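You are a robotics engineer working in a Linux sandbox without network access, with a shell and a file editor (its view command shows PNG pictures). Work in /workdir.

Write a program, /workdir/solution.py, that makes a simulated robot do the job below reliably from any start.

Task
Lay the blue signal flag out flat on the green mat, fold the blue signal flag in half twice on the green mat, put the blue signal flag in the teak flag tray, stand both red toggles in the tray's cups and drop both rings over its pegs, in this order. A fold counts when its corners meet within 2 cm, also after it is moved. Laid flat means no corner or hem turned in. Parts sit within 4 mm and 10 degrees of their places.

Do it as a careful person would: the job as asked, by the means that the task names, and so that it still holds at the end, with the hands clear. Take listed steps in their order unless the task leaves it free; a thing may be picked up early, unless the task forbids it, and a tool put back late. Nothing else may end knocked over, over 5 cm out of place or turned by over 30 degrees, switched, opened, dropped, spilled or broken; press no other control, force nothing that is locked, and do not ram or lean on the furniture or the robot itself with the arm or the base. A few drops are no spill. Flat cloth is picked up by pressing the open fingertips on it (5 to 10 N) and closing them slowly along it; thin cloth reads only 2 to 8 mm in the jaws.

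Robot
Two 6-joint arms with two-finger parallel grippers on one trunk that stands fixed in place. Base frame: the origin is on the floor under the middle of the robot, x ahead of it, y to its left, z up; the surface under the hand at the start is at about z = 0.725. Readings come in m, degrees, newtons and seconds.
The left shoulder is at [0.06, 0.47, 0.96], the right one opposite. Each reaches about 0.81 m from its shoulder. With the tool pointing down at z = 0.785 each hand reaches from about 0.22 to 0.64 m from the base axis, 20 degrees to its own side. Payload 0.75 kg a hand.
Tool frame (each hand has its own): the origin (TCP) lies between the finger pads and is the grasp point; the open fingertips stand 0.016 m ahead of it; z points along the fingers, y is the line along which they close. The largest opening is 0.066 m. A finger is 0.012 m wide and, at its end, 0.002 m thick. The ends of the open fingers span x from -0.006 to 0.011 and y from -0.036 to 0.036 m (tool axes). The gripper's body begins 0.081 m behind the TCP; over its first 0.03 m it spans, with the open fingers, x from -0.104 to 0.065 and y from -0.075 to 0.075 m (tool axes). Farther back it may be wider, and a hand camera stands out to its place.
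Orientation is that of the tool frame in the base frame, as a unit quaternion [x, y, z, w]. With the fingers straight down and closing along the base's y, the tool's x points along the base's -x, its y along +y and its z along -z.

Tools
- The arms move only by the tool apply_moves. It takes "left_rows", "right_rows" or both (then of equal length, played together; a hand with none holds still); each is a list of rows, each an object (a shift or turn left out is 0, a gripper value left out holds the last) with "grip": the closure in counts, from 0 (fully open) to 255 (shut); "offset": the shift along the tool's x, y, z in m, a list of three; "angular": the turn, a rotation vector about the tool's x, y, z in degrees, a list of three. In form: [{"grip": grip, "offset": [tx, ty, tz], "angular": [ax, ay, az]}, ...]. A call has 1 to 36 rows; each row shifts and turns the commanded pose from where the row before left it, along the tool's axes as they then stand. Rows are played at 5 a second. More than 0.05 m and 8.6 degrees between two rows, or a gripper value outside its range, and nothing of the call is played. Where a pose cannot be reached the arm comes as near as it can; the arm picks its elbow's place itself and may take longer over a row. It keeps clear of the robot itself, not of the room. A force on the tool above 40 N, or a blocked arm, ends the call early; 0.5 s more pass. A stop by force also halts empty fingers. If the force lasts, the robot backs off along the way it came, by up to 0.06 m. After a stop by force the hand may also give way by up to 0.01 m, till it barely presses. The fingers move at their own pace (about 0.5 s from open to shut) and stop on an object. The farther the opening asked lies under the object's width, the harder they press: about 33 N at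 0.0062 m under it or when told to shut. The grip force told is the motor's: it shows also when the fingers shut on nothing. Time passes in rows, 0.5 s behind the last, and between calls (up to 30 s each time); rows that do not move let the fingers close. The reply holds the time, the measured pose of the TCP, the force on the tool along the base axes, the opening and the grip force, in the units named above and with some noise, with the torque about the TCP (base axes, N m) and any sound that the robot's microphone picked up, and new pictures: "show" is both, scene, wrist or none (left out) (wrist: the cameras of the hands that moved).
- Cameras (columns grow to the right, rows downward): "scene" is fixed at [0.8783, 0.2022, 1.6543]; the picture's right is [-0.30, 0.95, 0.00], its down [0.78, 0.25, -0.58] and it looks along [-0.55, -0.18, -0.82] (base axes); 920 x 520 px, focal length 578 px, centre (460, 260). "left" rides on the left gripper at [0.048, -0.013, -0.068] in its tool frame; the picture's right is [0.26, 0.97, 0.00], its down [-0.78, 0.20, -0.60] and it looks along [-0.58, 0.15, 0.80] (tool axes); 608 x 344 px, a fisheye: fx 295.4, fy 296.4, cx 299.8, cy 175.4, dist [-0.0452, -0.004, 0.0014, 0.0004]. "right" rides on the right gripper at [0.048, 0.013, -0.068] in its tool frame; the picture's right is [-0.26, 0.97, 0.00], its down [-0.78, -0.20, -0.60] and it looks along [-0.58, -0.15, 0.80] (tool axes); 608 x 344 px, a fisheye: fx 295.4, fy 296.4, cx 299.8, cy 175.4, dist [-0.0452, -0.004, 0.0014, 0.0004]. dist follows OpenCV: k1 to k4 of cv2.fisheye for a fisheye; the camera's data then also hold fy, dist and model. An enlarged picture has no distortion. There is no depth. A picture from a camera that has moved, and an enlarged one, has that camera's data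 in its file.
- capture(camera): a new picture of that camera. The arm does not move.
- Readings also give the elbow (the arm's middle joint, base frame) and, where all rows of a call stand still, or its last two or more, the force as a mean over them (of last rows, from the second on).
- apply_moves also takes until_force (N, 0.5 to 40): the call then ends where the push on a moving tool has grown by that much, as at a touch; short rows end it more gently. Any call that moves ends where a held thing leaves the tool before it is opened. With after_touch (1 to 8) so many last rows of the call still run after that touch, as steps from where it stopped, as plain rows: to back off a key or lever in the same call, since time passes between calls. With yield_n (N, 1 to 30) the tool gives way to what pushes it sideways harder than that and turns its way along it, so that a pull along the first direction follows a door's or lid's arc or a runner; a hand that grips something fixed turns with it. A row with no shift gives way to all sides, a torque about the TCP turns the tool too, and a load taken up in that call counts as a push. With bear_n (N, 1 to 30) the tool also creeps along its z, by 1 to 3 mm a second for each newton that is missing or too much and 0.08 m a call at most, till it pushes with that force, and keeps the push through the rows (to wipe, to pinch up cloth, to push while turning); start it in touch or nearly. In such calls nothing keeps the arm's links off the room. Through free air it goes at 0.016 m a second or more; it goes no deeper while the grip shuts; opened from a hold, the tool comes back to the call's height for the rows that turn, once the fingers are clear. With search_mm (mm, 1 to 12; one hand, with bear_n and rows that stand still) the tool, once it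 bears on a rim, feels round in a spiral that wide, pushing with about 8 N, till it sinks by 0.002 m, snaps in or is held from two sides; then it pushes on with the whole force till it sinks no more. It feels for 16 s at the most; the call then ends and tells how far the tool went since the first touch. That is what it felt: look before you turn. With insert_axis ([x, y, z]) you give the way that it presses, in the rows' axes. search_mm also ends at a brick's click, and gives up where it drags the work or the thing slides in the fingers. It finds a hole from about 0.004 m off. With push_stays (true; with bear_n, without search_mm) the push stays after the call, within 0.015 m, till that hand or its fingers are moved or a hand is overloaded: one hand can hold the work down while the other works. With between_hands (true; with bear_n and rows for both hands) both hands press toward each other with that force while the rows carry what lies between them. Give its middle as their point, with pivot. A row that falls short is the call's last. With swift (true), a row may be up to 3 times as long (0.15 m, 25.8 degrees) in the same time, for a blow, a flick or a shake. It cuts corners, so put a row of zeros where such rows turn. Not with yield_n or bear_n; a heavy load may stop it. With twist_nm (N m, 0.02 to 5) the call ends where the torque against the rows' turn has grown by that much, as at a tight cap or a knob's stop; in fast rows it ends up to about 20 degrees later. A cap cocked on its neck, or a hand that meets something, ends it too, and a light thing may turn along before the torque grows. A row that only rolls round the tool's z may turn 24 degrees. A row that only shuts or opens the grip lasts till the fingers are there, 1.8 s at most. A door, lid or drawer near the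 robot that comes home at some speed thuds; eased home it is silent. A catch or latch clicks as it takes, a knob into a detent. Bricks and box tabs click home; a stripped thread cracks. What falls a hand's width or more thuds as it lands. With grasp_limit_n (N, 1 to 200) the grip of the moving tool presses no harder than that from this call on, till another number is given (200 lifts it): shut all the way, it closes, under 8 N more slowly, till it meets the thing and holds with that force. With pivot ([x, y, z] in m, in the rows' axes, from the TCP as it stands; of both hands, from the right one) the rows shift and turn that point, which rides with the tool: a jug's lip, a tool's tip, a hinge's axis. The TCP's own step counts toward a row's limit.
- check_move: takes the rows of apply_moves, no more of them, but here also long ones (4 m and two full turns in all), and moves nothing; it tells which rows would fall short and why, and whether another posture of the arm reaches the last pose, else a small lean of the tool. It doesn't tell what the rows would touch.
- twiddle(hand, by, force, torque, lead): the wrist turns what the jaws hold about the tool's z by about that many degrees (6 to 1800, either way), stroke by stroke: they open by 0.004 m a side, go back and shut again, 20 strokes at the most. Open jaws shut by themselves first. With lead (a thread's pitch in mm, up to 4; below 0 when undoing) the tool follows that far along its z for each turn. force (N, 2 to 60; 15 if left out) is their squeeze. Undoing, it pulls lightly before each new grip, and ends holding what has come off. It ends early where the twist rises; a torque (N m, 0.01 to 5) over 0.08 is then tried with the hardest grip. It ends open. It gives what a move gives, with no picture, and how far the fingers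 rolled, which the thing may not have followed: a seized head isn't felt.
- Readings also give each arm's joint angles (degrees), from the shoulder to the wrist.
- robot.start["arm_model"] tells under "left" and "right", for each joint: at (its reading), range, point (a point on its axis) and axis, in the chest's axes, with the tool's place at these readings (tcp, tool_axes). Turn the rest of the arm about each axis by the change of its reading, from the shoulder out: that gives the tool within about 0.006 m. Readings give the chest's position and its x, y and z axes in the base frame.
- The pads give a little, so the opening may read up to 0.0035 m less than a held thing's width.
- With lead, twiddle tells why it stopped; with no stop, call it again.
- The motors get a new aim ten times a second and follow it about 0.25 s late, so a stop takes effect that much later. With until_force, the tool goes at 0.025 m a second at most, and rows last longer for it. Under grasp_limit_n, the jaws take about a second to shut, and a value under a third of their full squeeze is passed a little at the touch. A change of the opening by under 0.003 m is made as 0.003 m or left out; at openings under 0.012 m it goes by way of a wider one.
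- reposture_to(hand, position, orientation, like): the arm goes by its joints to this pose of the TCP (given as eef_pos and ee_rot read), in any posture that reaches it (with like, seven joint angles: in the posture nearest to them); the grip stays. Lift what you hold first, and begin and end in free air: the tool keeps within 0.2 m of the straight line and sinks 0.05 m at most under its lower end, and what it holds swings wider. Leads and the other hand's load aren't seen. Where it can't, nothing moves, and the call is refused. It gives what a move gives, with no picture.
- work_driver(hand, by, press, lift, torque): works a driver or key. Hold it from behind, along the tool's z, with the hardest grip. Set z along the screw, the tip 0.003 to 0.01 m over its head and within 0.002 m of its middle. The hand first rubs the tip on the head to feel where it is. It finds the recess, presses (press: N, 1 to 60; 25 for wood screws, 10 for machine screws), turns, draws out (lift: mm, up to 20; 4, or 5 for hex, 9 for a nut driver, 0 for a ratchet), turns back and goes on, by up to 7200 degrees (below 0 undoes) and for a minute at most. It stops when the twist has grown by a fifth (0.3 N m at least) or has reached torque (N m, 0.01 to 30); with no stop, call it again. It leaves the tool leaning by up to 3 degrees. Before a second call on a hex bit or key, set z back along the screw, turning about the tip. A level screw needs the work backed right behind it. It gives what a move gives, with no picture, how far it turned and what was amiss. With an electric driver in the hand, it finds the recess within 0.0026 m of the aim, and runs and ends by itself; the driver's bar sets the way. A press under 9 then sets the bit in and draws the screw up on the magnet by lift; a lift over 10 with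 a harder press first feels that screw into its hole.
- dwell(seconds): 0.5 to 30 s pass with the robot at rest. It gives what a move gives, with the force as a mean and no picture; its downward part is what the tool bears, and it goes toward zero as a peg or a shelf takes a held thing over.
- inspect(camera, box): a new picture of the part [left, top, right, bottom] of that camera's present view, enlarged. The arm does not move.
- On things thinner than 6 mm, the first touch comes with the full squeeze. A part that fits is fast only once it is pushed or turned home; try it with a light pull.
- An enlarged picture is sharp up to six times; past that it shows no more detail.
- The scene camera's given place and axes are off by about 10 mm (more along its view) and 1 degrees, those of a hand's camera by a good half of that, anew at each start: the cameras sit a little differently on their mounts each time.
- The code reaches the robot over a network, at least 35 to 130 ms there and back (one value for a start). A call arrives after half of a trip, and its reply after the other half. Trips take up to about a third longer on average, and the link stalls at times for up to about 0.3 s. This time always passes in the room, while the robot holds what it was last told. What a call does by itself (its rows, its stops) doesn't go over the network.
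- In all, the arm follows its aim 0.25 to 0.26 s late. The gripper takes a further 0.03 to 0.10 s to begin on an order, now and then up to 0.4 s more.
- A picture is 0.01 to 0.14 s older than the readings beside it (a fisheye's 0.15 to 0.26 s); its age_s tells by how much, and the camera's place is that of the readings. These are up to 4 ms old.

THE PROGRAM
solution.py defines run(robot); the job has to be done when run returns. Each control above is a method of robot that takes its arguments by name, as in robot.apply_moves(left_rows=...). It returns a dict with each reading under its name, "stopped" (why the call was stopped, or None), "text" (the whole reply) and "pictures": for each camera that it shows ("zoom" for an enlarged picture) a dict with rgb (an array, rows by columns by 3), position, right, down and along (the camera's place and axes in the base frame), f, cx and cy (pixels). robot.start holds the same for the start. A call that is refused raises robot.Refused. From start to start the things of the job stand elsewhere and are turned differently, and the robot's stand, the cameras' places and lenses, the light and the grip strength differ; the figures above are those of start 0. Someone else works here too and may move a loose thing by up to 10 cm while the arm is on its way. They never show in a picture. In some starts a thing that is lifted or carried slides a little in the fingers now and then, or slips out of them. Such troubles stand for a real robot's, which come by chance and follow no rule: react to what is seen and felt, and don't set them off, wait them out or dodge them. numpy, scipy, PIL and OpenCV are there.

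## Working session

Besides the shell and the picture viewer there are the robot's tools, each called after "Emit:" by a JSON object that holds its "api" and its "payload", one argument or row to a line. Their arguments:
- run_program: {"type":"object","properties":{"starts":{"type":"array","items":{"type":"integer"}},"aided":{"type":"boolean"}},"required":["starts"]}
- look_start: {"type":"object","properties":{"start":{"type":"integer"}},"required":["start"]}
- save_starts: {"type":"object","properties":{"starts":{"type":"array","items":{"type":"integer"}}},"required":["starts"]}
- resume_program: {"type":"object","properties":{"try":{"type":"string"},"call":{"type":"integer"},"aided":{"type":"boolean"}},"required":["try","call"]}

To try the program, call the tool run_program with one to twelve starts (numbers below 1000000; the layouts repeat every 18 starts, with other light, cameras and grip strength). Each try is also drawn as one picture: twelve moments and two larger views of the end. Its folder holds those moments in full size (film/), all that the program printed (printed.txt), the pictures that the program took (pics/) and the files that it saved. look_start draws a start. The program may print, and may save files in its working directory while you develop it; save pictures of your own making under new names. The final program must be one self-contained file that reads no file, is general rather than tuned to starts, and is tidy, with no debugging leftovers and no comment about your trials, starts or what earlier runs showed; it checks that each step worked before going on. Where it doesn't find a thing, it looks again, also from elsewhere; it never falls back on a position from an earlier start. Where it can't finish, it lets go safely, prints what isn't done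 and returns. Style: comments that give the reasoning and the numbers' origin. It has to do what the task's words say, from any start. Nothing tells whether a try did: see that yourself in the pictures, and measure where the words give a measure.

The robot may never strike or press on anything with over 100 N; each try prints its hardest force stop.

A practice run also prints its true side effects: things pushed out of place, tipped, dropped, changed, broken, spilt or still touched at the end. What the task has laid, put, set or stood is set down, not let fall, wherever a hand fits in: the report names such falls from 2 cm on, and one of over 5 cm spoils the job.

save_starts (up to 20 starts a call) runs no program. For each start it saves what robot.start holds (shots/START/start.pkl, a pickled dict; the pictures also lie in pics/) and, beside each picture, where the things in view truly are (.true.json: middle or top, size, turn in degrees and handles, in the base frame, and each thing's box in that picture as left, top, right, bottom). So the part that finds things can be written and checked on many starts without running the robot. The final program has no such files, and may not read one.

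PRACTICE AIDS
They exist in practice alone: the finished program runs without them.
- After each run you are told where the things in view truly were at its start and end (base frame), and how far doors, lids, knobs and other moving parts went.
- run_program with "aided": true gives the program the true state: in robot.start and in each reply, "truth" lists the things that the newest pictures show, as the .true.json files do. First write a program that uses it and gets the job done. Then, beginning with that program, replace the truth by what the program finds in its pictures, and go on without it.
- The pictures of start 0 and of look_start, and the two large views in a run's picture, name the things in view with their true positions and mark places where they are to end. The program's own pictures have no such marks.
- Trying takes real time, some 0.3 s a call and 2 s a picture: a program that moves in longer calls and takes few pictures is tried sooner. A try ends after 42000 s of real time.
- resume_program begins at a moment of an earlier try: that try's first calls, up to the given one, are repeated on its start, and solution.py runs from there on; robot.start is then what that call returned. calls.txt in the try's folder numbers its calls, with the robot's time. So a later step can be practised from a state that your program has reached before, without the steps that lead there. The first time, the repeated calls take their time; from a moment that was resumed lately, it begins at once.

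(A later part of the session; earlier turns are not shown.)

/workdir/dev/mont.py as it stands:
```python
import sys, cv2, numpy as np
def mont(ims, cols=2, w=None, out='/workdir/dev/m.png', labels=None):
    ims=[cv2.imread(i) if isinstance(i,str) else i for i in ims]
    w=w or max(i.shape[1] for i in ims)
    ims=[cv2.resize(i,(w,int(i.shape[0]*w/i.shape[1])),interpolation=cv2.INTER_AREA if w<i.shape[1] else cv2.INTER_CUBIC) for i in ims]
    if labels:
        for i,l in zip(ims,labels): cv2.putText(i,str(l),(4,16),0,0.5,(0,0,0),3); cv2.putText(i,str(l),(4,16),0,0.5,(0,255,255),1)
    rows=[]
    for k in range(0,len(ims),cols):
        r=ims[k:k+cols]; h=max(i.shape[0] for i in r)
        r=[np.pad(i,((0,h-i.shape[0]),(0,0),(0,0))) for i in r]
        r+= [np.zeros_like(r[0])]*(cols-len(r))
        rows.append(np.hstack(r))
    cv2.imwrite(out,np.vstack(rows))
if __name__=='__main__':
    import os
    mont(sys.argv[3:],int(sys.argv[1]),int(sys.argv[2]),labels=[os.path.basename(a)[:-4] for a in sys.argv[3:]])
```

Emit:
{"api": "run_program", "payload": {
  "starts": [0,18,36,54,72,90,108,126,144,162,180,198],
  "aided": true
}}

```text
start 0: the program ran to its end; ended at 109 s after 70 calls; force stops 0; side effects: none; picture: runs/017_start0/film.png
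truly, at the start (base frame, m): blue signal flag middle [0.416, 0.02, 0.732], its own corners [[0.277, 0.141, 0.725], [0.268, -0.113, 0.736], [0.568, -0.105, 0.725], [0.572, 0.09, 0.727]], 63% lying open; green mat top [0.415, 0.005, 0.725], turned -90.0 degrees; teak flag tray inside top [0.408, -0.359, 0.731], turned -66.0 degrees; teak flag tray middle [0.385, -0.369, 0.741], turned -66.0 degrees; flag toggle middle [0.268, 0.445, 0.747], turned 27.0 degrees; halyard ring middle [0.282, 0.4, 0.735], turned -65.0 degrees; flag toggle middle [0.329, 0.341, 0.756], turned -42.0 degrees; halyard ring middle [0.374, 0.336, 0.737], turned -177.0 degrees; toggle board middle [0.314, 0.325, 0.733], turned -98.0 degrees
truly, at the end (base frame, m): blue signal flag middle [0.256, -0.086, 0.74], its own corners [[0.24, -0.033, 0.726], [0.234, -0.132, 0.728], [0.265, -0.173, 0.725], [0.208, -0.006, 0.742]], 16% lying open; green mat top [0.415, 0.005, 0.725], turned -90.0 degrees; teak flag tray inside top [0.408, -0.359, 0.731], turned -66.0 degrees; teak flag tray middle [0.385, -0.369, 0.741], turned -66.0 degrees; flag toggle middle [0.268, 0.445, 0.747], turned 27.0 degrees; halyard ring middle [0.282, 0.4, 0.735], turned -65.0 degrees; flag toggle middle [0.329, 0.341, 0.756], turned -42.0 degrees; halyard ring middle [0.374, 0.336, 0.737], turned -177.0 degrees; toggle board middle [0.314, 0.325, 0.733], turned -98.0 degrees

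start 18: the program ran to its end; ended at 98 s after 69 calls; force stops 0; side effects: none; picture: runs/017_start18/film.png
truly, at the start (base frame, m): blue signal flag middle [0.416, 0.02, 0.732], its own corners [[0.277, 0.141, 0.725], [0.268, -0.113, 0.736], [0.568, -0.105, 0.725], [0.572, 0.09, 0.727]], 63% lying open; green mat top [0.415, 0.005, 0.725], turned -90.0 degrees; teak flag tray inside top [0.408, -0.359, 0.731], turned -66.0 degrees; teak flag tray middle [0.385, -0.369, 0.741], turned -66.0 degrees; flag toggle middle [0.268, 0.445, 0.747], turned 27.0 degrees; halyard ring middle [0.282, 0.4, 0.735], turned -65.0 degrees; flag toggle middle [0.329, 0.341, 0.756], turned -42.0 degrees; halyard ring middle [0.374, 0.336, 0.737], turned -177.0 degrees; toggle board middle [0.314, 0.325, 0.733], turned -98.0 degrees
truly, at the end (base frame, m): blue signal flag middle [0.393, 0.04, 0.733], its own corners [[0.387, 0.12, 0.732], [0.345, 0.122, 0.731], [0.279, 0.111, 0.725], [0.444, 0.009, 0.739]], 26% lying open; green mat top [0.415, 0.005, 0.725], turned -90.0 degrees; teak flag tray inside top [0.408, -0.359, 0.731], turned -66.0 degrees; teak flag tray middle [0.385, -0.369, 0.741], turned -66.0 degrees; flag toggle middle [0.268, 0.445, 0.747], turned 27.0 degrees; halyard ring middle [0.282, 0.4, 0.735], turned -65.0 degrees; flag toggle middle [0.329, 0.341, 0.756], turned -42.0 degrees; halyard ring middle [0.374, 0.336, 0.737], turned -177.0 degrees; toggle board middle [0.314, 0.325, 0.733], turned -98.0 degrees

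start 36: the program ran to its end; ended at 77 s after 62 calls; force stops 0; side effects: none; picture: runs/017_start36/film.png
truly, at the start (base frame, m): blue signal flag middle [0.416, 0.02, 0.732], its own corners [[0.277, 0.141, 0.725], [0.268, -0.113, 0.736], [0.568, -0.105, 0.725], [0.572, 0.09, 0.727]], 63% lying open; green mat top [0.415, 0.005, 0.725], turned -90.0 degrees; teak flag tray inside top [0.408, -0.359, 0.731], turned -66.0 degrees; teak flag tray middle [0.385, -0.369, 0.741], turned -66.0 degrees; flag toggle middle [0.268, 0.445, 0.747], turned 27.0 degrees; halyard ring middle [0.282, 0.4, 0.735], turned -65.0 degrees; flag toggle middle [0.329, 0.341, 0.756], turned -42.0 degrees; halyard ring middle [0.374, 0.336, 0.737], turned -177.0 degrees; toggle board middle [0.314, 0.325, 0.733], turned -98.0 degrees
truly, at the end (base frame, m): blue signal flag middle [0.342, 0.077, 0.74], its own corners [[0.358, 0.128, 0.728], [0.258, 0.135, 0.725], [0.39, 0.211, 0.738], [0.301, 0.074, 0.765]], 23% lying open; green mat top [0.415, 0.005, 0.725], turned -90.0 degrees; teak flag tray inside top [0.408, -0.359, 0.731], turned -66.0 degrees; teak flag tray middle [0.385, -0.369, 0.741], turned -66.0 degrees; flag toggle middle [0.268, 0.445, 0.747], turned 27.0 degrees; halyard ring middle [0.282, 0.4, 0.735], turned -65.0 degrees; flag toggle middle [0.329, 0.341, 0.756], turned -42.0 degrees; halyard ring middle [0.374, 0.336, 0.737], turned -177.0 degrees; toggle board middle [0.314, 0.325, 0.733], turned -98.0 degrees

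start 54: the program ran to its end; ended at 93 s after 73 calls; force stops 0; side effects: none; picture: runs/017_start54/film.png
truly, at the start (base frame, m): blue signal flag middle [0.416, 0.02, 0.732], its own corners [[0.277, 0.141, 0.725], [0.268, -0.113, 0.736], [0.568, -0.105, 0.725], [0.572, 0.09, 0.727]], 63% lying open; green mat top [0.415, 0.005, 0.725], turned -90.0 degrees; teak flag tray inside top [0.408, -0.359, 0.731], turned -66.0 degrees; teak flag tray middle [0.385, -0.369, 0.741], turned -66.0 degrees; flag toggle middle [0.268, 0.445, 0.747], turned 27.0 degrees; halyard ring middle [0.282, 0.4, 0.735], turned -65.0 degrees; flag toggle middle [0.329, 0.341, 0.756], turned -42.0 degrees; halyard ring middle [0.374, 0.336, 0.737], turned -177.0 degrees; toggle board middle [0.314, 0.325, 0.733], turned -98.0 degrees
truly, at the end (base frame, m): blue signal flag middle [0.322, 0.076, 0.739], its own corners [[0.298, 0.117, 0.753], [0.306, 0.084, 0.725], [0.339, 0.217, 0.725], [0.414, 0.102, 0.735]], 25% lying open; green mat top [0.415, 0.005, 0.725], turned -90.0 degrees; teak flag tray inside top [0.408, -0.359, 0.731], turned -66.0 degrees; teak flag tray middle [0.385, -0.369, 0.741], turned -66.0 degrees; flag toggle middle [0.268, 0.445, 0.747], turned 27.0 degrees; halyard ring middle [0.282, 0.4, 0.735], turned -65.0 degrees; flag toggle middle [0.329, 0.341, 0.756], turned -42.0 degrees; halyard ring middle [0.374, 0.336, 0.737], turned -177.0 degrees; toggle board middle [0.314, 0.325, 0.733], turned -98.0 degrees

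start 72: the program ran to its end; ended at 81 s after 61 calls; force stops 0; side effects: none; picture: runs/017_start72/film.png
truly, at the start (base frame, m): blue signal flag middle [0.416, 0.02, 0.732], its own corners [[0.277, 0.141, 0.725], [0.268, -0.113, 0.736], [0.568, -0.105, 0.725], [0.572, 0.09, 0.727]], 63% lying open; green mat top [0.415, 0.005, 0.725], turned -90.0 degrees; teak flag tray inside top [0.408, -0.359, 0.731], turned -66.0 degrees; teak flag tray middle [0.385, -0.369, 0.741], turned -66.0 degrees; flag toggle middle [0.268, 0.445, 0.747], turned 27.0 degrees; halyard ring middle [0.282, 0.4, 0.735], turned -65.0 degrees; flag toggle middle [0.329, 0.341, 0.756], turned -42.0 degrees; halyard ring middle [0.374, 0.336, 0.737], turned -177.0 degrees; toggle board middle [0.314, 0.325, 0.733], turned -98.0 degrees
truly, at the end (base frame, m): blue signal flag middle [0.362, 0.023, 0.736], its own corners [[0.326, 0.014, 0.737], [0.349, 0.06, 0.725], [0.256, 0.148, 0.73], [0.355, -0.012, 0.738]], 29% lying open; green mat top [0.415, 0.005, 0.725], turned -90.0 degrees; teak flag tray inside top [0.408, -0.359, 0.731], turned -66.0 degrees; teak flag tray middle [0.385, -0.369, 0.741], turned -66.0 degrees; flag toggle middle [0.268, 0.445, 0.747], turned 27.0 degrees; halyard ring middle [0.282, 0.4, 0.735], turned -65.0 degrees; flag toggle middle [0.329, 0.341, 0.756], turned -42.0 degrees; halyard ring middle [0.374, 0.336, 0.737], turned -177.0 degrees; toggle board middle [0.314, 0.325, 0.733], turned -98.0 degrees

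start 90: the program ran to its end; ended at 79 s after 70 calls; force stops 0; side effects: none; picture: runs/017_start90/film.png
truly, at the start (base frame, m): blue signal flag middle [0.416, 0.02, 0.732], its own corners [[0.277, 0.141, 0.725], [0.268, -0.113, 0.736], [0.568, -0.105, 0.725], [0.572, 0.09, 0.727]], 63% lying open; green mat top [0.415, 0.005, 0.725], turned -90.0 degrees; teak flag tray inside top [0.408, -0.359, 0.731], turned -66.0 degrees; teak flag tray middle [0.385, -0.369, 0.741], turned -66.0 degrees; flag toggle middle [0.268, 0.445, 0.747], turned 27.0 degrees; halyard ring middle [0.282, 0.4, 0.735], turned -65.0 degrees; flag toggle middle [0.329, 0.341, 0.756], turned -42.0 degrees; halyard ring middle [0.374, 0.336, 0.737], turned -177.0 degrees; toggle board middle [0.314, 0.325, 0.733], turned -98.0 degrees
truly, at the end (base frame, m): blue signal flag middle [0.296, 0.067, 0.736], its own corners [[0.257, -0.092, 0.747], [0.347, 0.171, 0.741], [0.242, 0.08, 0.726], [0.298, 0.067, 0.727]], 30% lying open; green mat top [0.415, 0.005, 0.725], turned -90.0 degrees; teak flag tray inside top [0.408, -0.359, 0.731], turned -66.0 degrees; teak flag tray middle [0.385, -0.369, 0.741], turned -66.0 degrees; flag toggle middle [0.268, 0.445, 0.747], turned 27.0 degrees; halyard ring middle [0.282, 0.4, 0.735], turned -65.0 degrees; flag toggle middle [0.329, 0.341, 0.756], turned -42.0 degrees; halyard ring middle [0.374, 0.336, 0.737], turned -177.0 degrees; toggle board middle [0.314, 0.325, 0.733], turned -98.0 degrees

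start 108: the program ran to its end; ended at 83 s after 61 calls; force stops 0; side effects: none; picture: runs/017_start108/film.png
truly, at the start (base frame, m): blue signal flag middle [0.416, 0.02, 0.732], its own corners [[0.277, 0.141, 0.725], [0.268, -0.113, 0.736], [0.568, -0.105, 0.725], [0.572, 0.09, 0.727]], 63% lying open; green mat top [0.415, 0.005, 0.725], turned -90.0 degrees; teak flag tray inside top [0.408, -0.359, 0.731], turned -66.0 degrees; teak flag tray middle [0.385, -0.369, 0.741], turned -66.0 degrees; flag toggle middle [0.268, 0.445, 0.747], turned 27.0 degrees; halyard ring middle [0.282, 0.4, 0.735], turned -65.0 degrees; flag toggle middle [0.329, 0.341, 0.756], turned -42.0 degrees; halyard ring middle [0.374, 0.336, 0.737], turned -177.0 degrees; toggle board middle [0.314, 0.325, 0.733], turned -98.0 degrees
truly, at the end (base frame, m): blue signal flag middle [0.338, 0.179, 0.742], its own corners [[0.326, 0.24, 0.725], [0.289, 0.057, 0.731], [0.388, 0.25, 0.725], [0.37, 0.215, 0.745]], 25% lying open; green mat top [0.415, 0.005, 0.725], turned -90.0 degrees; teak flag tray inside top [0.408, -0.359, 0.731], turned -66.0 degrees; teak flag tray middle [0.385, -0.369, 0.741], turned -66.0 degrees; flag toggle middle [0.268, 0.445, 0.747], turned 27.0 degrees; halyard ring middle [0.282, 0.4, 0.735], turned -65.0 degrees; flag toggle middle [0.329, 0.341, 0.756], turned -42.0 degrees; halyard ring middle [0.374, 0.336, 0.737], turned -177.0 degrees; toggle board middle [0.314, 0.325, 0.733], turned -98.0 degrees

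start 126: the program ran to its end; ended at 104 s after 64 calls; force stops 0; side effects: none; picture: runs/017_start126/film.png
truly, at the start (base frame, m): blue signal flag middle [0.416, 0.02, 0.732], its own corners [[0.277, 0.141, 0.725], [0.268, -0.113, 0.736], [0.568, -0.105, 0.725], [0.572, 0.09, 0.727]], 63% lying open; green mat top [0.415, 0.005, 0.725], turned -90.0 degrees; teak flag tray inside top [0.408, -0.359, 0.731], turned -66.0 degrees; teak flag tray middle [0.385, -0.369, 0.741], turned -66.0 degrees; flag toggle middle [0.268, 0.445, 0.747], turned 27.0 degrees; halyard ring middle [0.282, 0.4, 0.735], turned -65.0 degrees; flag toggle middle [0.329, 0.341, 0.756], turned -42.0 degrees; halyard ring middle [0.374, 0.336, 0.737], turned -177.0 degrees; toggle board middle [0.314, 0.325, 0.733], turned -98.0 degrees
truly, at the end (base frame, m): blue signal flag middle [0.388, -0.024, 0.729], its own corners [[0.398, 0.133, 0.727], [0.318, -0.199, 0.727], [0.267, -0.184, 0.731], [0.358, 0.146, 0.725]], 49% lying open; green mat top [0.415, 0.005, 0.725], turned -90.0 degrees; teak flag tray inside top [0.408, -0.359, 0.731], turned -66.0 degrees; teak flag tray middle [0.385, -0.369, 0.741], turned -66.0 degrees; flag toggle middle [0.268, 0.445, 0.747], turned 27.0 degrees; halyard ring middle [0.282, 0.4, 0.735], turned -65.0 degrees; flag toggle middle [0.329, 0.341, 0.756], turned -42.0 degrees; halyard ring middle [0.374, 0.336, 0.737], turned -177.0 degrees; toggle board middle [0.314, 0.325, 0.733], turned -98.0 degrees

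start 144: the program ran to its end; ended at 92 s after 70 calls; force stops 0; side effects: none; picture: runs/017_start144/film.png
truly, at the start (base frame, m): blue signal flag middle [0.416, 0.02, 0.732], its own corners [[0.277, 0.141, 0.725], [0.268, -0.113, 0.736], [0.568, -0.105, 0.725], [0.572, 0.09, 0.727]], 63% lying open; green mat top [0.415, 0.005, 0.725], turned -90.0 degrees; teak flag tray inside top [0.408, -0.359, 0.731], turned -66.0 degrees; teak flag tray middle [0.385, -0.369, 0.741], turned -66.0 degrees; flag toggle middle [0.268, 0.445, 0.747], turned 27.0 degrees; halyard ring middle [0.282, 0.4, 0.735], turned -65.0 degrees; flag toggle middle [0.329, 0.341, 0.756], turned -42.0 degrees; halyard ring middle [0.374, 0.336, 0.737], turned -177.0 degrees; toggle board middle [0.314, 0.325, 0.733], turned -98.0 degrees
truly, at the end (base frame, m): blue signal flag middle [0.319, 0.115, 0.735], its own corners [[0.304, 0.138, 0.729], [0.31, 0.233, 0.729], [0.245, 0.242, 0.741], [0.25, 0.043, 0.725]], 23% lying open; green mat top [0.415, 0.005, 0.725], turned -90.0 degrees; teak flag tray inside top [0.408, -0.359, 0.731], turned -66.0 degrees; teak flag tray middle [0.385, -0.369, 0.741], turned -66.0 degrees; flag toggle middle [0.268, 0.445, 0.747], turned 27.0 degrees; halyard ring middle [0.282, 0.4, 0.735], turned -65.0 degrees; flag toggle middle [0.329, 0.341, 0.756], turned -42.0 degrees; halyard ring middle [0.374, 0.336, 0.737], turned -177.0 degrees; toggle board middle [0.314, 0.325, 0.733], turned -98.0 degrees

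start 162: the program ran to its end; ended at 95 s after 62 calls; force stops 0; side effects: none; picture: runs/017_start162/film.png
truly, at the start (base frame, m): blue signal flag middle [0.416, 0.02, 0.732], its own corners [[0.277, 0.141, 0.725], [0.268, -0.113, 0.736], [0.568, -0.105, 0.725], [0.572, 0.09, 0.727]], 63% lying open; green mat top [0.415, 0.005, 0.725], turned -90.0 degrees; teak flag tray inside top [0.408, -0.359, 0.731], turned -66.0 degrees; teak flag tray middle [0.385, -0.369, 0.741], turned -66.0 degrees; flag toggle middle [0.268, 0.445, 0.747], turned 27.0 degrees; halyard ring middle [0.282, 0.4, 0.735], turned -65.0 degrees; flag toggle middle [0.329, 0.341, 0.756], turned -42.0 degrees; halyard ring middle [0.374, 0.336, 0.737], turned -177.0 degrees; toggle board middle [0.314, 0.325, 0.733], turned -98.0 degrees
truly, at the end (base frame, m): blue signal flag middle [0.376, 0.04, 0.735], its own corners [[0.358, 0.026, 0.731], [0.328, 0.103, 0.727], [0.332, 0.085, 0.725], [0.441, 0.067, 0.743]], 33% lying open; green mat top [0.415, 0.005, 0.725], turned -90.0 degrees; teak flag tray inside top [0.408, -0.359, 0.731], turned -66.0 degrees; teak flag tray middle [0.385, -0.369, 0.741], turned -66.0 degrees; flag toggle middle [0.268, 0.445, 0.747], turned 27.0 degrees; halyard ring middle [0.282, 0.4, 0.735], turned -65.0 degrees; flag toggle middle [0.329, 0.341, 0.756], turned -42.0 degrees; halyard ring middle [0.374, 0.336, 0.737], turned -177.0 degrees; toggle board middle [0.314, 0.325, 0.733], turned -98.0 degrees

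start 180: the program ran to its end; ended at 89 s after 70 calls; force stops 0; side effects: none; picture: runs/017_start180/film.png
truly, at the start (base frame, m): blue signal flag middle [0.416, 0.02, 0.732], its own corners [[0.277, 0.141, 0.725], [0.268, -0.113, 0.736], [0.568, -0.105, 0.725], [0.572, 0.09, 0.727]], 63% lying open; green mat top [0.415, 0.005, 0.725], turned -90.0 degrees; teak flag tray inside top [0.408, -0.359, 0.731], turned -66.0 degrees; teak flag tray middle [0.385, -0.369, 0.741], turned -66.0 degrees; flag toggle middle [0.268, 0.445, 0.747], turned 27.0 degrees; halyard ring middle [0.282, 0.4, 0.735], turned -65.0 degrees; flag toggle middle [0.329, 0.341, 0.756], turned -42.0 degrees; halyard ring middle [0.374, 0.336, 0.737], turned -177.0 degrees; toggle board middle [0.314, 0.325, 0.733], turned -98.0 degrees
truly, at the end (base frame, m): blue signal flag middle [0.36, 0.063, 0.732], its own corners [[0.315, 0.198, 0.74], [0.384, -0.083, 0.765], [0.326, -0.059, 0.725], [0.247, 0.181, 0.725]], 47% lying open; green mat top [0.415, 0.005, 0.725], turned -90.0 degrees; teak flag tray inside top [0.408, -0.359, 0.731], turned -66.0 degrees; teak flag tray middle [0.385, -0.369, 0.741], turned -66.0 degrees; flag toggle middle [0.268, 0.445, 0.747], turned 27.0 degrees; halyard ring middle [0.282, 0.4, 0.735], turned -65.0 degrees; flag toggle middle [0.329, 0.341, 0.756], turned -42.0 degrees; halyard ring middle [0.374, 0.336, 0.737], turned -177.0 degrees; toggle board middle [0.314, 0.325, 0.733], turned -98.0 degrees

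start 198: the program ran to its end; ended at 89 s after 68 calls; force stops 0; side effects: none; picture: runs/017_start198/film.png
truly, at the start (base frame, m): blue signal flag middle [0.416, 0.02, 0.732], its own corners [[0.277, 0.141, 0.725], [0.268, -0.113, 0.736], [0.568, -0.105, 0.725], [0.572, 0.09, 0.727]], 63% lying open; green mat top [0.415, 0.005, 0.725], turned -90.0 degrees; teak flag tray inside top [0.408, -0.359, 0.731], turned -66.0 degrees; teak flag tray middle [0.385, -0.369, 0.741], turned -66.0 degrees; flag toggle middle [0.268, 0.445, 0.747], turned 27.0 degrees; halyard ring middle [0.282, 0.4, 0.735], turned -65.0 degrees; flag toggle middle [0.329, 0.341, 0.756], turned -42.0 degrees; halyard ring middle [0.374, 0.336, 0.737], turned -177.0 degrees; toggle board middle [0.314, 0.325, 0.733], turned -98.0 degrees
truly, at the end (base frame, m): blue signal flag middle [0.282, 0.068, 0.735], its own corners [[0.28, 0.095, 0.728], [0.293, 0.181, 0.744], [0.234, 0.188, 0.755], [0.233, 0.111, 0.74]], 25% lying open; green mat top [0.415, 0.005, 0.725], turned -90.0 degrees; teak flag tray inside top [0.408, -0.359, 0.731], turned -66.0 degrees; teak flag tray middle [0.385, -0.369, 0.741], turned -66.0 degrees; flag toggle middle [0.268, 0.445, 0.747], turned 27.0 degrees; halyard ring middle [0.282, 0.4, 0.735], turned -65.0 degrees; flag toggle middle [0.329, 0.341, 0.756], turned -42.0 degrees; halyard ring middle [0.374, 0.336, 0.737], turned -177.0 degrees; toggle board middle [0.314, 0.325, 0.733], turned -98.0 degrees
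```

```bash
cd /workdir; for s in 0 18 36 54 72 90 108 126 144 162 180 198; do echo "== $s"; grep -E "mode|P 1(shut|hang|down|laid|FREE)| a [0-9]" runs/017_start$s/log.txt | head -7| cut -c1-170 | sed 's/MAX [0-9]* //'; done
```

```text
== 0
mode 32 20 0.1 air | 40 40 0.1 press
   P 1shut    tip[290,10,0] s[-2,-9,256,251] t[186,-189,-190,185] z[0,7,0,11] gap [-253,1,-11] [-265,1,7] open 0.91 top 0.74 w 1.7 0.0 
   a 47 lat 0
   P 1hang    tip[266,7,280] s[6,-112,164,-19] t[182,10,16,246] z[277,3,0,45] gap [25,-64,232] [-276,-6,3] open 0.37 top 1.009 w 1.7 0.0 
   P 1down    tip[476,7,116] s[6,-262,-50,-212] t[178,14,-3,201] z[115,0,0,14] gap [218,-23,101] [-212,17,0] open 0.34 top 0.846 w 1.7 0.0 
   P 1laid    tip[358,129,82] s[-128,-6,111,-135] t[105,-118,-62,10] z[4,0,0,11] gap [7,95,-7] [-117,-56,0] open 0.32 top 0.783 w 1.7 0.0 
   P 1FREE    tip[393,133,143] s[-158,-41,76,-170] t[103,-121,-65,8] z[3,0,0,12] gap [12,95,-9] [-117,-56,0] open 0.33 top 0.782 w 49.8 50.0 
== 18
mode 40 20 0.23 press | 40 65 0.23 air
   P 1shut    tip[295,10,0] s[-3,-9,236,238] t[191,-193,-192,181] z[0,0,0,13] gap [-241,10,-13] [-245,-1,0] open 0.83 top 0.741 w 1.7 1.7 
   a 63 lat -1
   P 1hang    tip[267,8,264] s[-3,-8,32,12] t[189,-190,-163,162] z[262,258,30,26] gap [-15,27,236] [-40,-27,228] open 0.08 top 1.0 w 1.7 1.7 
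   P 1down    tip[474,8,99] s[-1,-8,-127,-170] t[186,-192,-150,188] z[97,93,0,7] gap [169,-2,90] [119,-42,93] open 0.61 top 0.836 w 1.7 1.7 
   P 1laid    tip[394,39,6] s[-48,39,-24,-111] t[183,-189,-195,167] z[4,7,0,7] gap [63,16,-3] [63,6,7] open 0.51 top 0.747 w 1.7 1.7 
   P 1FREE    tip[370,32,30] s[-34,35,-79,-90] t[177,-190,-198,169] z[0,20,9,5] gap [56,8,-5] [114,8,11] open 0.5 top 0.745 w 45.5 46.1 
== 36
mode 50 20 0.1 slide | 50 40 0.23 slide
   P 1shut    tip[300,7,0] s[-6,-15,228,240] t[189,-192,-198,176] z[0,0,0,11] gap [-246,13,-11] [-243,6,0] open 0.84 top 0.74 w 1.7 1.7 
   a 66 lat 0
   P 1hang    tip[269,6,261] s[-4,-12,29,8] t[188,-189,-171,165] z[257,253,30,27] gap [-12,23,230] [-41,-18,223] open 0.08 top 0.999 w 1.7 1.7 
   P 1down    tip[474,8,97] s[1,-13,-145,-159] t[185,-189,-164,181] z[93,87,3,0] gap [160,4,93] [132,-25,84] open 0.57 top 0.835 w 1.7 1.7 
   P 1laid    tip[380,14,4] s[-6,-8,-80,-67] t[187,-192,-188,180] z[3,0,9,0] gap [61,7,3] [72,-4,-9] open 0.49 top 0.755 w 1.7 1.7 
   P 1FREE    tip[352,14,50] s[6,10,-52,-54] t[188,-188,-189,184] z[1,1,9,0] gap [60,4,1] [62,1,-8] open 0.5 top 0.756 w 56.0 55.4 
== 54
mode 32 35 0.23 press | 50 65 0.1 press
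   P 1shut    tip[289,13,0] s[-23,-11,257,254] t[177,-172,-192,183] z[0,21,0,11] gap [-277,-6,-11] [-268,20,21] open 0.9 top 0.748 w 1.9 0.0 
   a 45 lat 4
   P 1hang    tip[284,17,62] s[-31,-19,259,253] t[175,-173,-185,185] z[0,18,0,11] gap [-284,-10,-11] [-278,12,18] open 0.93 top 0.744 w 0.0 0.0 stopped in row 3 (
   P 1down    tip[473,6,115] s[-220,-208,70,64] t[187,-161,-173,197] z[0,18,0,11] gap [-284,-10,-11] [-278,12,18] open 0.93 top 0.744 w 0.0 0.0 
   P 1laid    tip[589,24,58] s[-335,-323,-45,-51] t[169,-179,-191,179] z[0,18,0,11] gap [-284,-10,-11] [-278,12,18] open 0.93 top 0.744 w 0.0 0.0 
   P 1FREE    tip[560,22,109] s[-306,-294,-16,-22] t[171,-177,-189,181] z[0,18,0,11] gap [-284,-10,-11] [-278,12,18] open 0.93 top 0.744 w 38.1 38.1 
== 72
mode 40 35 0.1 slide | 32 50 0.23 air
   P 1shut    tip[296,6,0] s[-10,-21,243,244] t[184,-164,-194,180] z[0,22,0,14] gap [-254,4,-14] [-264,30,22] open 0.89 top 0.747 w 1.5 1.5 
   a 56 lat -1
   P 1hang    tip[267,7,270] s[-15,-21,40,14] t[179,-161,-166,156] z[266,291,29,25] gap [-29,23,241] [-61,5,262] open 0.13 top 1.017 w 1.5 1.5 
   P 1down    tip[477,6,108] s[-11,-23,-116,-151] t[175,-163,-153,167] z[103,126,0,0] gap [140,8,103] [93,-10,126] open 0.55 top 0.854 w 1.5 1.5 
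   P 1laid    tip[401,30,6] s[-46,9,-26,-97] t[173,-166,-168,160] z[4,25,0,0] gap [51,13,4] [35,2,25] open 0.53 top 0.753 w 1.5 1.5 
   P 1FREE    tip[370,25,49] s[-18,25,-31,-68] t[176,-169,-186,166] z[2,19,0,0] gap [50,10,2] [56,17,19] open 0.54 top 0.751 w 55.5 55.9 
== 90
mode 50 35 0.23 air | 40 25 0.23 press
   P 1shut    tip[300,15,0] s[-14,-21,234,241] t[182,-189,-199,175] z[0,5,0,11] gap [-255,7,-11] [-255,10,5] open 0.85 top 0.75 w 1.6 1.6 
   a 62 lat 6
   P 1hang    tip[267,7,263] s[-12,-26,29,9] t[182,-185,-163,156] z[259,266,32,26] gap [-21,26,233] [-55,-22,234] open 0.09 top 1.011 w 1.6 1.6 
   P 1down    tip[476,6,99] s[-10,-24,-145,-159] t[175,-183,-136,165] z[91,98,0,0] gap [149,10,91] [121,-47,98] open 0.58 top 0.845 w 1.6 1.6 
   P 1laid    tip[385,49,5] s[-31,-3,-49,-73] t[179,-188,-148,170] z[3,19,0,0] gap [42,9,3] [46,-40,19] open 0.5 top 0.755 w 1.6 1.6 
   P 1FREE    tip[385,49,52] s[-23,-2,-47,-66] t[179,-187,-148,171] z[4,22,0,0] gap [43,8,4] [45,-39,22] open 0.51 top 0.755 w 49.6 50.6 
== 108
mode 26 20 0.23 slide | 40 50 0.1 slide
   P 1shut    tip[285,7,0] s[-8,-13,252,260] t[189,-192,-197,178] z[0,0,0,11] gap [-268,11,-11] [-265,5,0] open 0.9 top 0.739 w 1.1 0.0 
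   a 44 lat 1
   P 1hang    tip[277,7,70] s[-20,-6,260,253] t[176,-194,-194,181] z[0,12,0,12] gap [-273,-5,-12] [-266,0,12] open 0.91 top 0.741 w 0.2 0.0 stopped in row 3 (left
   P 1down    tip[473,8,115] s[-216,-202,64,57] t[176,-194,-194,181] z[0,12,0,12] gap [-273,-5,-12] [-266,0,12] open 0.91 top 0.742 w 0.2 0.0 
   P 1laid    tip[578,5,21] s[-322,-308,-42,-49] t[179,-191,-191,184] z[0,12,0,12] gap [-273,-5,-12] [-266,0,12] open 0.91 top 0.742 w 0.2 0.0 
   P 1FREE    tip[557,4,96] s[-300,-286,-20,-27] t[179,-191,-191,184] z[0,12,0,12] gap [-273,-5,-12] [-266,0,12] open 0.91 top 0.742 w 56.3 56.1 
== 126
mode 40 15 0.1 air | 32 30 0.23 slide
   P 1shut    tip[294,8,0] s[-6,-14,248,244] t[189,-189,-189,185] z[0,0,0,14] gap [-250,4,-14] [-262,0,0] open 0.89 top 0.74 w 1.6 2.0 
   a 54 lat -1
   P 1hang    tip[267,7,272] s[1,-13,25,19] t[187,-188,-174,159] z[270,266,40,36] gap [-18,28,234] [-38,-14,226] open 0.08 top 1.009 w 1.6 2.0 
   P 1down    tip[477,8,109] s[2,-11,-157,-124] t[182,-186,-186,143] z[107,100,5,0] gap [126,39,107] [146,0,95] open 0.52 top 0.845 w 1.6 2.0 
   P 1laid    tip[378,-35,6] s[35,-47,-107,-20] t[183,-183,-163,178] z[5,0,5,0] gap [55,5,5] [60,-20,-5] open 0.5 top 0.753 w 1.6 2.0 
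   P 1FREE    tip[375,-37,50] s[45,-54,-107,-11] t[184,-178,-160,196] z[1,1,6,0] gap [56,-12,1] [53,-18,-5] open 0.51 top 0.753 w 49.6 50.0 
== 144
mode 50 20 0.1 press | 50 50 0.23 press
   P 1shut    tip[304,8,0] s[-9,-16,231,229] t[189,-191,-189,186] z[0,0,0,11] gap [-238,4,-11] [-247,-2,0] open 0.82 top 0.741 w 1.8 1.8 
   a 70 lat 1
   P 1hang    tip[267,6,256] s[-3,-18,22,10] t[187,-189,-158,163] z[251,253,35,36] gap [-13,24,215] [-40,-31,218] open 0.09 top 0.994 w 1.8 1.8 
   P 1down    tip[476,7,95] s[-4,-14,-122,-165] t[183,-188,-117,184] z[91,91,0,0] gap [161,-1,91] [108,-71,91] open 0.54 top 0.835 w 1.8 1.8 
   P 1laid    tip[395,74,5] s[-54,35,-8,-128] t[178,-188,-163,146] z[2,6,0,0] gap [74,32,2] [43,-25,6] open 0.44 top 0.763 w 1.8 1.8 
   P 1FREE    tip[369,66,28] s[-79,13,-24,-145] t[166,-194,-162,138] z[2,2,1,0] gap [66,28,2] [37,-32,1] open 0.46 top 0.76 w 56.5 55.4 
== 162
mode 32 15 0.23 slide | 40 70 0.1 air
   P 1shut    tip[289,7,0] s[-1,-17,244,248] t[190,-186,-193,181] z[0,1,0,13] gap [-249,9,-13] [-261,7,1] open 0.85 top 0.738 w 0.0 0.0 
   a 54 lat -2
   P 1hang    tip[267,8,272] s[13,-10,255,272] t[192,-177,-194,178] z[0,3,0,12] gap [-259,14,-12] [-265,17,3] open 0.88 top 0.74 w 0.0 0.0 
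   P 1down    tip[477,6,108] s[-197,-220,45,62] t[194,-175,-192,180] z[0,3,0,12] gap [-259,14,-12] [-265,17,3] open 0.88 top 0.74 w 0.0 0.0 
   P 1laid    tip[536,23,72] s[-256,-279,-14,3] t[177,-192,-209,163] z[0,3,0,12] gap [-259,14,-12] [-265,17,3] open 0.88 top 0.74 w 0.0 0.0 
   P 1FREE    tip[509,25,132] s[-230,-253,12,29] t[175,-194,-211,161] z[0,3,0,12] gap [-259,14,-12] [-265,17,3] open 0.88 top 0.74 w 56.1 55.9 
== 180
mode 40 50 0.23 air | 32 65 0.23 press
   P 1shut    tip[298,12,0] s[-31,-13,243,243] t[164,-153,-193,182] z[4,30,0,11] gap [-274,-18,-7] [-256,40,30] open 0.88 top 0.755 w 1.6 1.6 
   a 57 lat 1
   P 1hang    tip[269,7,270] s[-29,2,28,-11] t[169,-153,-158,157] z[267,301,25,25] gap [-18,12,242] [-26,5,276] open 0.11 top 1.026 w 1.6 1.6 
   P 1down    tip[474,7,106] s[-29,6,-140,-161] t[158,-152,-112,145] z[94,138,0,0] gap [132,13,94] [146,-40,138] open 0.55 top 0.863 w 1.6 1.6 
   P 1laid    tip[367,42,5] s[-65,16,-28,-123] t[150,-154,-141,113] z[1,33,0,0] gap [58,37,1] [44,-13,33] open 0.49 top 0.762 w 1.6 1.6 
   P 1FREE    tip[366,42,49] s[-47,34,-19,-112] t[156,-153,-138,124] z[5,37,0,0] gap [65,32,5] [53,-15,37] open 0.51 top 0.762 w 49.7 49.4 
== 198
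mode 40 25 0.1 press | 50 30 0.1 air
   P 1shut    tip[292,9,0] s[-7,-17,237,237] t[190,-188,-193,180] z[0,6,0,12] gap [-244,9,-12] [-254,4,6] open 0.81 top 0.743 w 1.8 1.6 
   a 63 lat 0
   P 1hang    tip[267,8,265] s[-6,-18,38,8] t[187,-183,-168,158] z[265,263,32,28] gap [-14,29,237] [-56,-15,231] open 0.08 top 1.003 w 1.8 1.6 
   P 1down    tip[476,8,101] s[-3,-21,-130,-172] t[184,-186,-168,146] z[99,100,7,0] gap [169,38,99] [109,-18,93] open 0.52 top 0.843 w 1.6 1.6 
   P 1laid    tip[389,11,5] s[-31,8,-46,-85] t[183,-184,-176,159] z[5,7,2,0] gap [54,24,5] [54,-8,5] open 0.45 top 0.756 w 1.6 1.6 
   P 1FREE    tip[364,7,29] s[-48,0,-20,-108] t[174,-183,-163,156] z[0,2,1,6] gap [60,18,-6] [20,-20,1] open 0.45 top 0.757 w 45.6 45.9 
```

```bash
cd /workdir; f=""; for s in 18 36 144 162; do d=runs/017_start$s; f="$f $d/s01*.jpg $d/s03*.jpg $d/s04*.jpg $d/s09*.jpg"; done; python3 dev/mont.py 4 480 $f
```

```text
(no output)
```

View /workdir/dev/m.png

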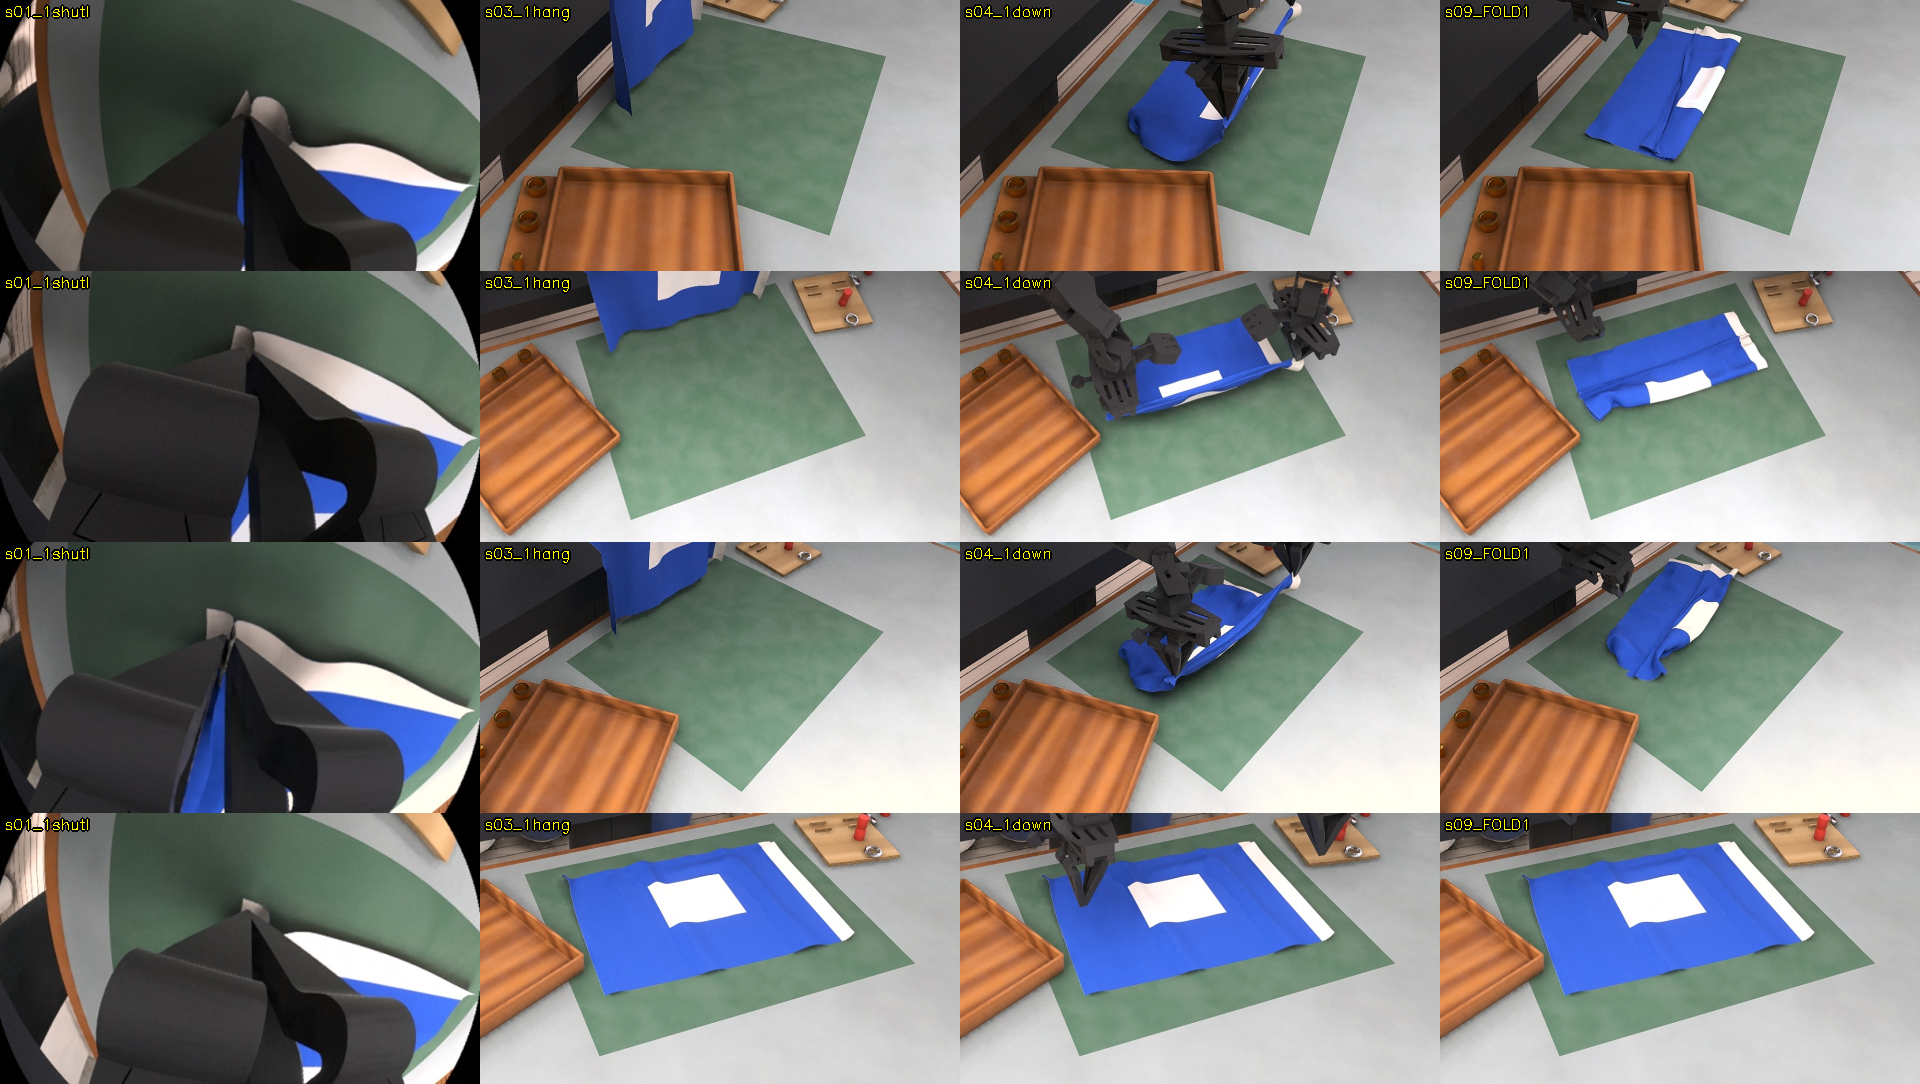

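```bash
cd /workdir; f=""; for s in 180 0 90; do d=runs/016_start$s; f="$f $(ls $d/*_laidl.jpg) $(ls $d/*_brushedl.jpg) $(ls $d/*_fold2l.jpg)"; done; python3 dev/mont.py 3 640 $f; cat dev/x12.py | head -40; grep -E "mode|REL (shut|up) " runs/015_start*/log.txt | cut -c9-175 | head -40
```

```text
def shutting(w):
    st=[[w],[w-0.006],[w-0.013]]+([[w-0.023]] if w>0.05 else []); last=st[-1][0]
    return st+[list(np.arange(last-0.012,0.006,-0.013))+[0,0]]
def rel2(rig,tag,off,arm):
    f=thing(rig.reply,'blue signal flag')
    if not f: return
    f=f[0]; C=np.array(f['own_corners'])+np.r_[off,0]-UP*TABLE; m=tips_of(arm.pose)-UP*TABLE; D=np.linalg.norm(C[:,None]-C,axis=2)*1000
    log(f"   REL {tag:8s} tip",(m*1000).round(),'x',(C[:,0]*1000).round(),'y',(C[:,1]*1000).round(),'z',(C[:,2]*1000).round(),'MAX',D.max().round(),'open',f['lies_open'],'top',f['top_z'],'w',arm.width,(rig.reply['stopped'] or '')[:50])
def run2(robot):
    rig=Rig(robot); L,R=rig.arms
    mat=load_cal(rig,f'/workdir/runs/010_start{START}/cal.pkl'); rig.scene_view=View(robot.start['pictures']['scene'],rig.scene)
    off=mat.place[:2]-thing(robot.start,'green mat')[0]['top'][:2]; my=mat.place[1]
    o,w,along,k,out=[(-10,35,35,1,'open'),(-10,35,60,.85,'brush'),(-10,45,35,.85,'tilt'),(-10,45,60,1,'open'),(8,30,35,1,'brush'),(8,30,60,.85,'tilt'),
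        (10,45,35,.85,'open'),(10,45,60,1,'brush'),(12,66,35,1,'tilt'),(12,66,60,.85,'brush'),(-25,50,35,1,'tilt'),(-25,45,45,.92,'brush')][V%12]
    log('mode',o,w,along,k,out); o/=1000; w/=1000; along/=1000
    flatten(rig,mat,off); fold1(rig,mat,off,'near')
    C=corners(rig,off,2); mL=(C[0]+C[3])/2; mR=(C[1]+C[2])/2; u=unit(mL-mR); a0=np.cross(u,UP)
    corner=u*min(C[0]@u,C[3]@u)+a0*min(C[0]@a0,C[3]@a0)+UP*TABLE
    rig.move({R:viewpoint(R,at((0.40,0.03),TABLE),0.27,100,25),L:tips_at(corner-a0*along-u*0.03+UP*0.08,attitude(bearing(a0),10))},0.22)
    for attempt in range(2):
        p=corner-a0*along-u*(o+w/2); G={L:tips_at(p,attitude(bearing(a0),10))}
        press(rig,G,8,opening=w,clear=0.012); rel2(rig,'pressed',off,L); wrist(rig,L,'pressed')
        aim={L:-0.0004/w if o<0 else 0.0}
        st=shutting(w); stroke(rig,[L],st[:-1],8,aim); wrist(rig,L,'half'); stroke(rig,[L],st[-1:],8,aim); rig.hold([L],1); rel2(rig,'shut',off,L); wrist(rig,L,'shut')
        rig.move({L:shifted(G[L],UP*0.04-u*0.01)},0.08); rel2(rig,'up',off,L); close_up(rig,'up',p+UP*0.02,0.07)
        if FAKE or L.width>0.001: break
        o,w=0.012,0.066; rig.hold([L],2,jaws={L:w})
    t=o+w; r=0.185-t; yo=0.015; X=p[0]; R0=attitude(0,10); Y=np.array([0,1.,0])
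    def P(y,h,tilt=0): return tips_at([X,y,TABLE+h],turn([np.radians(tilt),0,0])@R0)
    rig.move({L:P(0.21,r+0.02)},0.1); rel2(rig,'lifted',off,L)
    C=corners(rig,off,2); s=np.clip(yo-(C[1][1]+C[2][1])/2,0,0.12)
    rig.move({L:P(0.21+s,r+0.02)},0.1); rel2(rig,'dragged',off,L); close_up(rig,'dragged',at((X,0.15),0.78),0.17)
    def target():
        C=corners(rig,off,2); c=(C[1]+C[2])/2
        return np.array([X,yo]) if FAKE else np.array([c[0]+p[0]-mL[0],c[1]])
    yf=target()[1]+0.177; X=target()[0]; T=25 if out=='tilt' else 0
    def arc(deg): a=np.radians(deg); q=r*(1-(1-k)*np.sin(2*a)); return P(yf-q*np.sin(a),q*np.cos(a)+0.012,T*deg/80)
    rig.move({L:arc(0)},0.1); rel2(rig,'apex',off,L); close_up(rig,'apex',at((X,0.15),0.78),0.17)
    check({L:[arc(d) for d in (25,50,75)]},'arc')
    rig.move({L:[arc(25),arc(50)]},0.08); rel2(rig,'50',off,L); close_up(rig,'a50',at((X,0.12),0.76),0.14)
_start0/log.txt:mode -10 35 35 1 open
_start0/log.txt:   REL shut     tip [366. 193.   1.] x [402. 406. 394. 391.] y [ 203. -148. -150.  197.] z [26.  0.  0. 25.] MAX 354.0 open 0.42 top 0.751 w 0.0023 
_start0/log.txt:   REL up       tip [366. 186.  37.] x [407. 408. 397. 395.] y [ 194. -145. -147.  187.] z [54.  0.  0. 58.] MAX 345.0 open 0.41 top 0.783 w 0.0019 
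_start108/log.txt:mode 10 45 35 0.85 open
_start108/log.txt:   REL shut     tip [348. 144.   1.] x [376. 396. 410. 379.] y [ 165. -170. -167.  180.] z [ 0.  0.  0. 11.] MAX 351.0 open 0.39 top 0.743 w 0.002 
_start108/log.txt:   REL up       tip [345. 140.  35.] x [374. 400. 414. 376.] y [ 156. -165. -161.  176.] z [22.  0.  0. 43.] MAX 345.0 open 0.38 top 0.776 w 0.0018 
_start126/log.txt:mode 10 45 60 1 brush
_start126/log.txt:   REL shut     tip [337. 154.   2.] x [379. 403. 414. 387.] y [ 192. -161. -160.  199.] z [0. 0. 0. 4.] MAX 360.0 open 0.42 top 0.741 w 0.002 
_start126/log.txt:   REL up       tip [339. 148.  35.] x [381. 405. 416. 386.] y [ 183. -157. -156.  194.] z [22.  0.  0. 33.] MAX 353.0 open 0.4 top 0.776 w 0.002 
_start144/log.txt:mode 12 66 35 1 tilt
_start144/log.txt:   REL shut     tip [362. 141.   1.] x [379. 412. 416. 392.] y [ 176. -145. -143.  166.] z [13.  0.  0. 23.] MAX 323.0 open 0.36 top 0.75 w 0.0022 
_start144/log.txt:   REL up       tip [362. 135.  34.] x [379. 414. 418. 393.] y [ 166. -140. -139.  168.] z [ 7.  0.  0. 21.] MAX 309.0 open 0.35 top 0.783 w 0.0022 
_start162/log.txt:mode 12 66 60 0.85 brush
_start162/log.txt:   REL shut     tip [340. 140.   2.] x [341. 401. 411. 366.] y [ 193. -147. -141.  196.] z [21.  0.  0. 20.] MAX 346.0 open 0.38 top 0.76 w 0.0018 
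_start162/log.txt:   REL up       tip [339. 131.  34.] x [344. 403. 413. 377.] y [ 196. -145. -140.  185.] z [ 3.  0.  0. 30.] MAX 346.0 open 0.38 top 0.788 w 0.0018 
_start18/log.txt:mode -10 35 60 0.85 brush
_start18/log.txt:   REL shut     tip [338. 180.   2.] x [388. 405. 413. 395.] y [ 202. -164. -163.  199.] z [20.  0.  0. 29.] MAX 367.0 open 0.42 top 0.754 w 0.0018 
_start18/log.txt:   REL up       tip [336. 176.  37.] x [389. 407. 415. 397.] y [ 199. -159. -159.  167.] z [40.  0.  0. 52.] MAX 361.0 open 0.42 top 0.778 w 0.0017 
_start180/log.txt:mode -25 50 35 1 tilt
_start180/log.txt:   REL shut     tip [364. 192.   1.] x [385. 403. 418. 393.] y [ 210. -153. -151.  204.] z [17.  0.  0. 32.] MAX 364.0 open 0.43 top 0.757 w 0.0016 
_start180/log.txt:   REL up       tip [365. 185.  36.] x [387. 405. 420. 394.] y [ 218. -149. -148.  196.] z [16.  0.  0. 67.] MAX 368.0 open 0.42 top 0.792 w 0.0016 
_start198/log.txt:mode -25 45 45 0.92 brush
_start198/log.txt:   REL shut     tip [354. 204.   2.] x [401. 380. 384. 390.] y [ 222. -131. -144.  221.] z [20.  0.  1. 19.] MAX 367.0 open 0.39 top 0.745 w 0.0016 
_start198/log.txt:   REL up       tip [349. 200.  35.] x [399. 382. 386. 388.] y [ 228. -129. -141.  207.] z [18.  0.  1. 53.] MAX 370.0 open 0.4 top 0.778 w 0.0016 
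_start36/log.txt:mode -10 45 35 0.85 tilt
_start36/log.txt:   REL shut     tip [369. 171.   2.] x [390. 408. 412. 390.] y [ 173. -161. -159.  167.] z [27.  0.  0. 36.] MAX 336.0 open 0.4 top 0.761 w 0.0017 
_start36/log.txt:   REL up       tip [368. 167.  36.] x [391. 410. 413. 389.] y [ 171. -158. -155.  162.] z [60.  0.  0. 70.] MAX 335.0 open 0.39 top 0.795 w 0.0017 
_start54/log.txt:mode -10 45 60 1 open
_start54/log.txt:   REL shut     tip [328. 166.   1.] x [373. 397. 404. 390.] y [ 190. -162. -163.  185.] z [33.  0.  0. 40.] MAX 356.0 open 0.41 top 0.765 w 0.0052 
_start54/log.txt:   REL up       tip [328. 161.  37.] x [383. 397. 404. 396.] y [ 180. -159. -160.  158.] z [56.  0.  0. 70.] MAX 345.0 open 0.4 top 0.795 w 0.0015 
_start72/log.txt:mode 8 30 35 1 brush
_start72/log.txt:   REL shut     tip [363. 165.   2.] x [365. 411. 400. 384.] y [ 198. -157. -161.  192.] z [7. 0. 0. 2.] MAX 361.0 open 0.38 top 0.75 w 0.0019 
_start72/log.txt:   REL up       tip [362. 156.  36.] x [365. 413. 402. 383.] y [ 203. -154. -159.  183.] z [ 8.  0.  0. 29.] MAX 364.0 open 0.38 top 0.776 w 0.0015 
_start90/log.txt:mode 8 30 60 0.85 tilt
_start90/log.txt:   REL shut     tip [342. 191.   1.] x [388. 398. 398. 379.] y [ 233. -139. -136.  229.] z [17.  0.  1. 14.] MAX 373.0 open 0.38 top 0.747 w 0.0019 
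_start90/log.txt:   REL up       tip [340. 182.  35.] x [389. 401. 401. 382.] y [ 237. -136. -133.  218.] z [15.  0.  1. 35.] MAX 373.0 open 0.38 top 0.776 w 0.0019 
```

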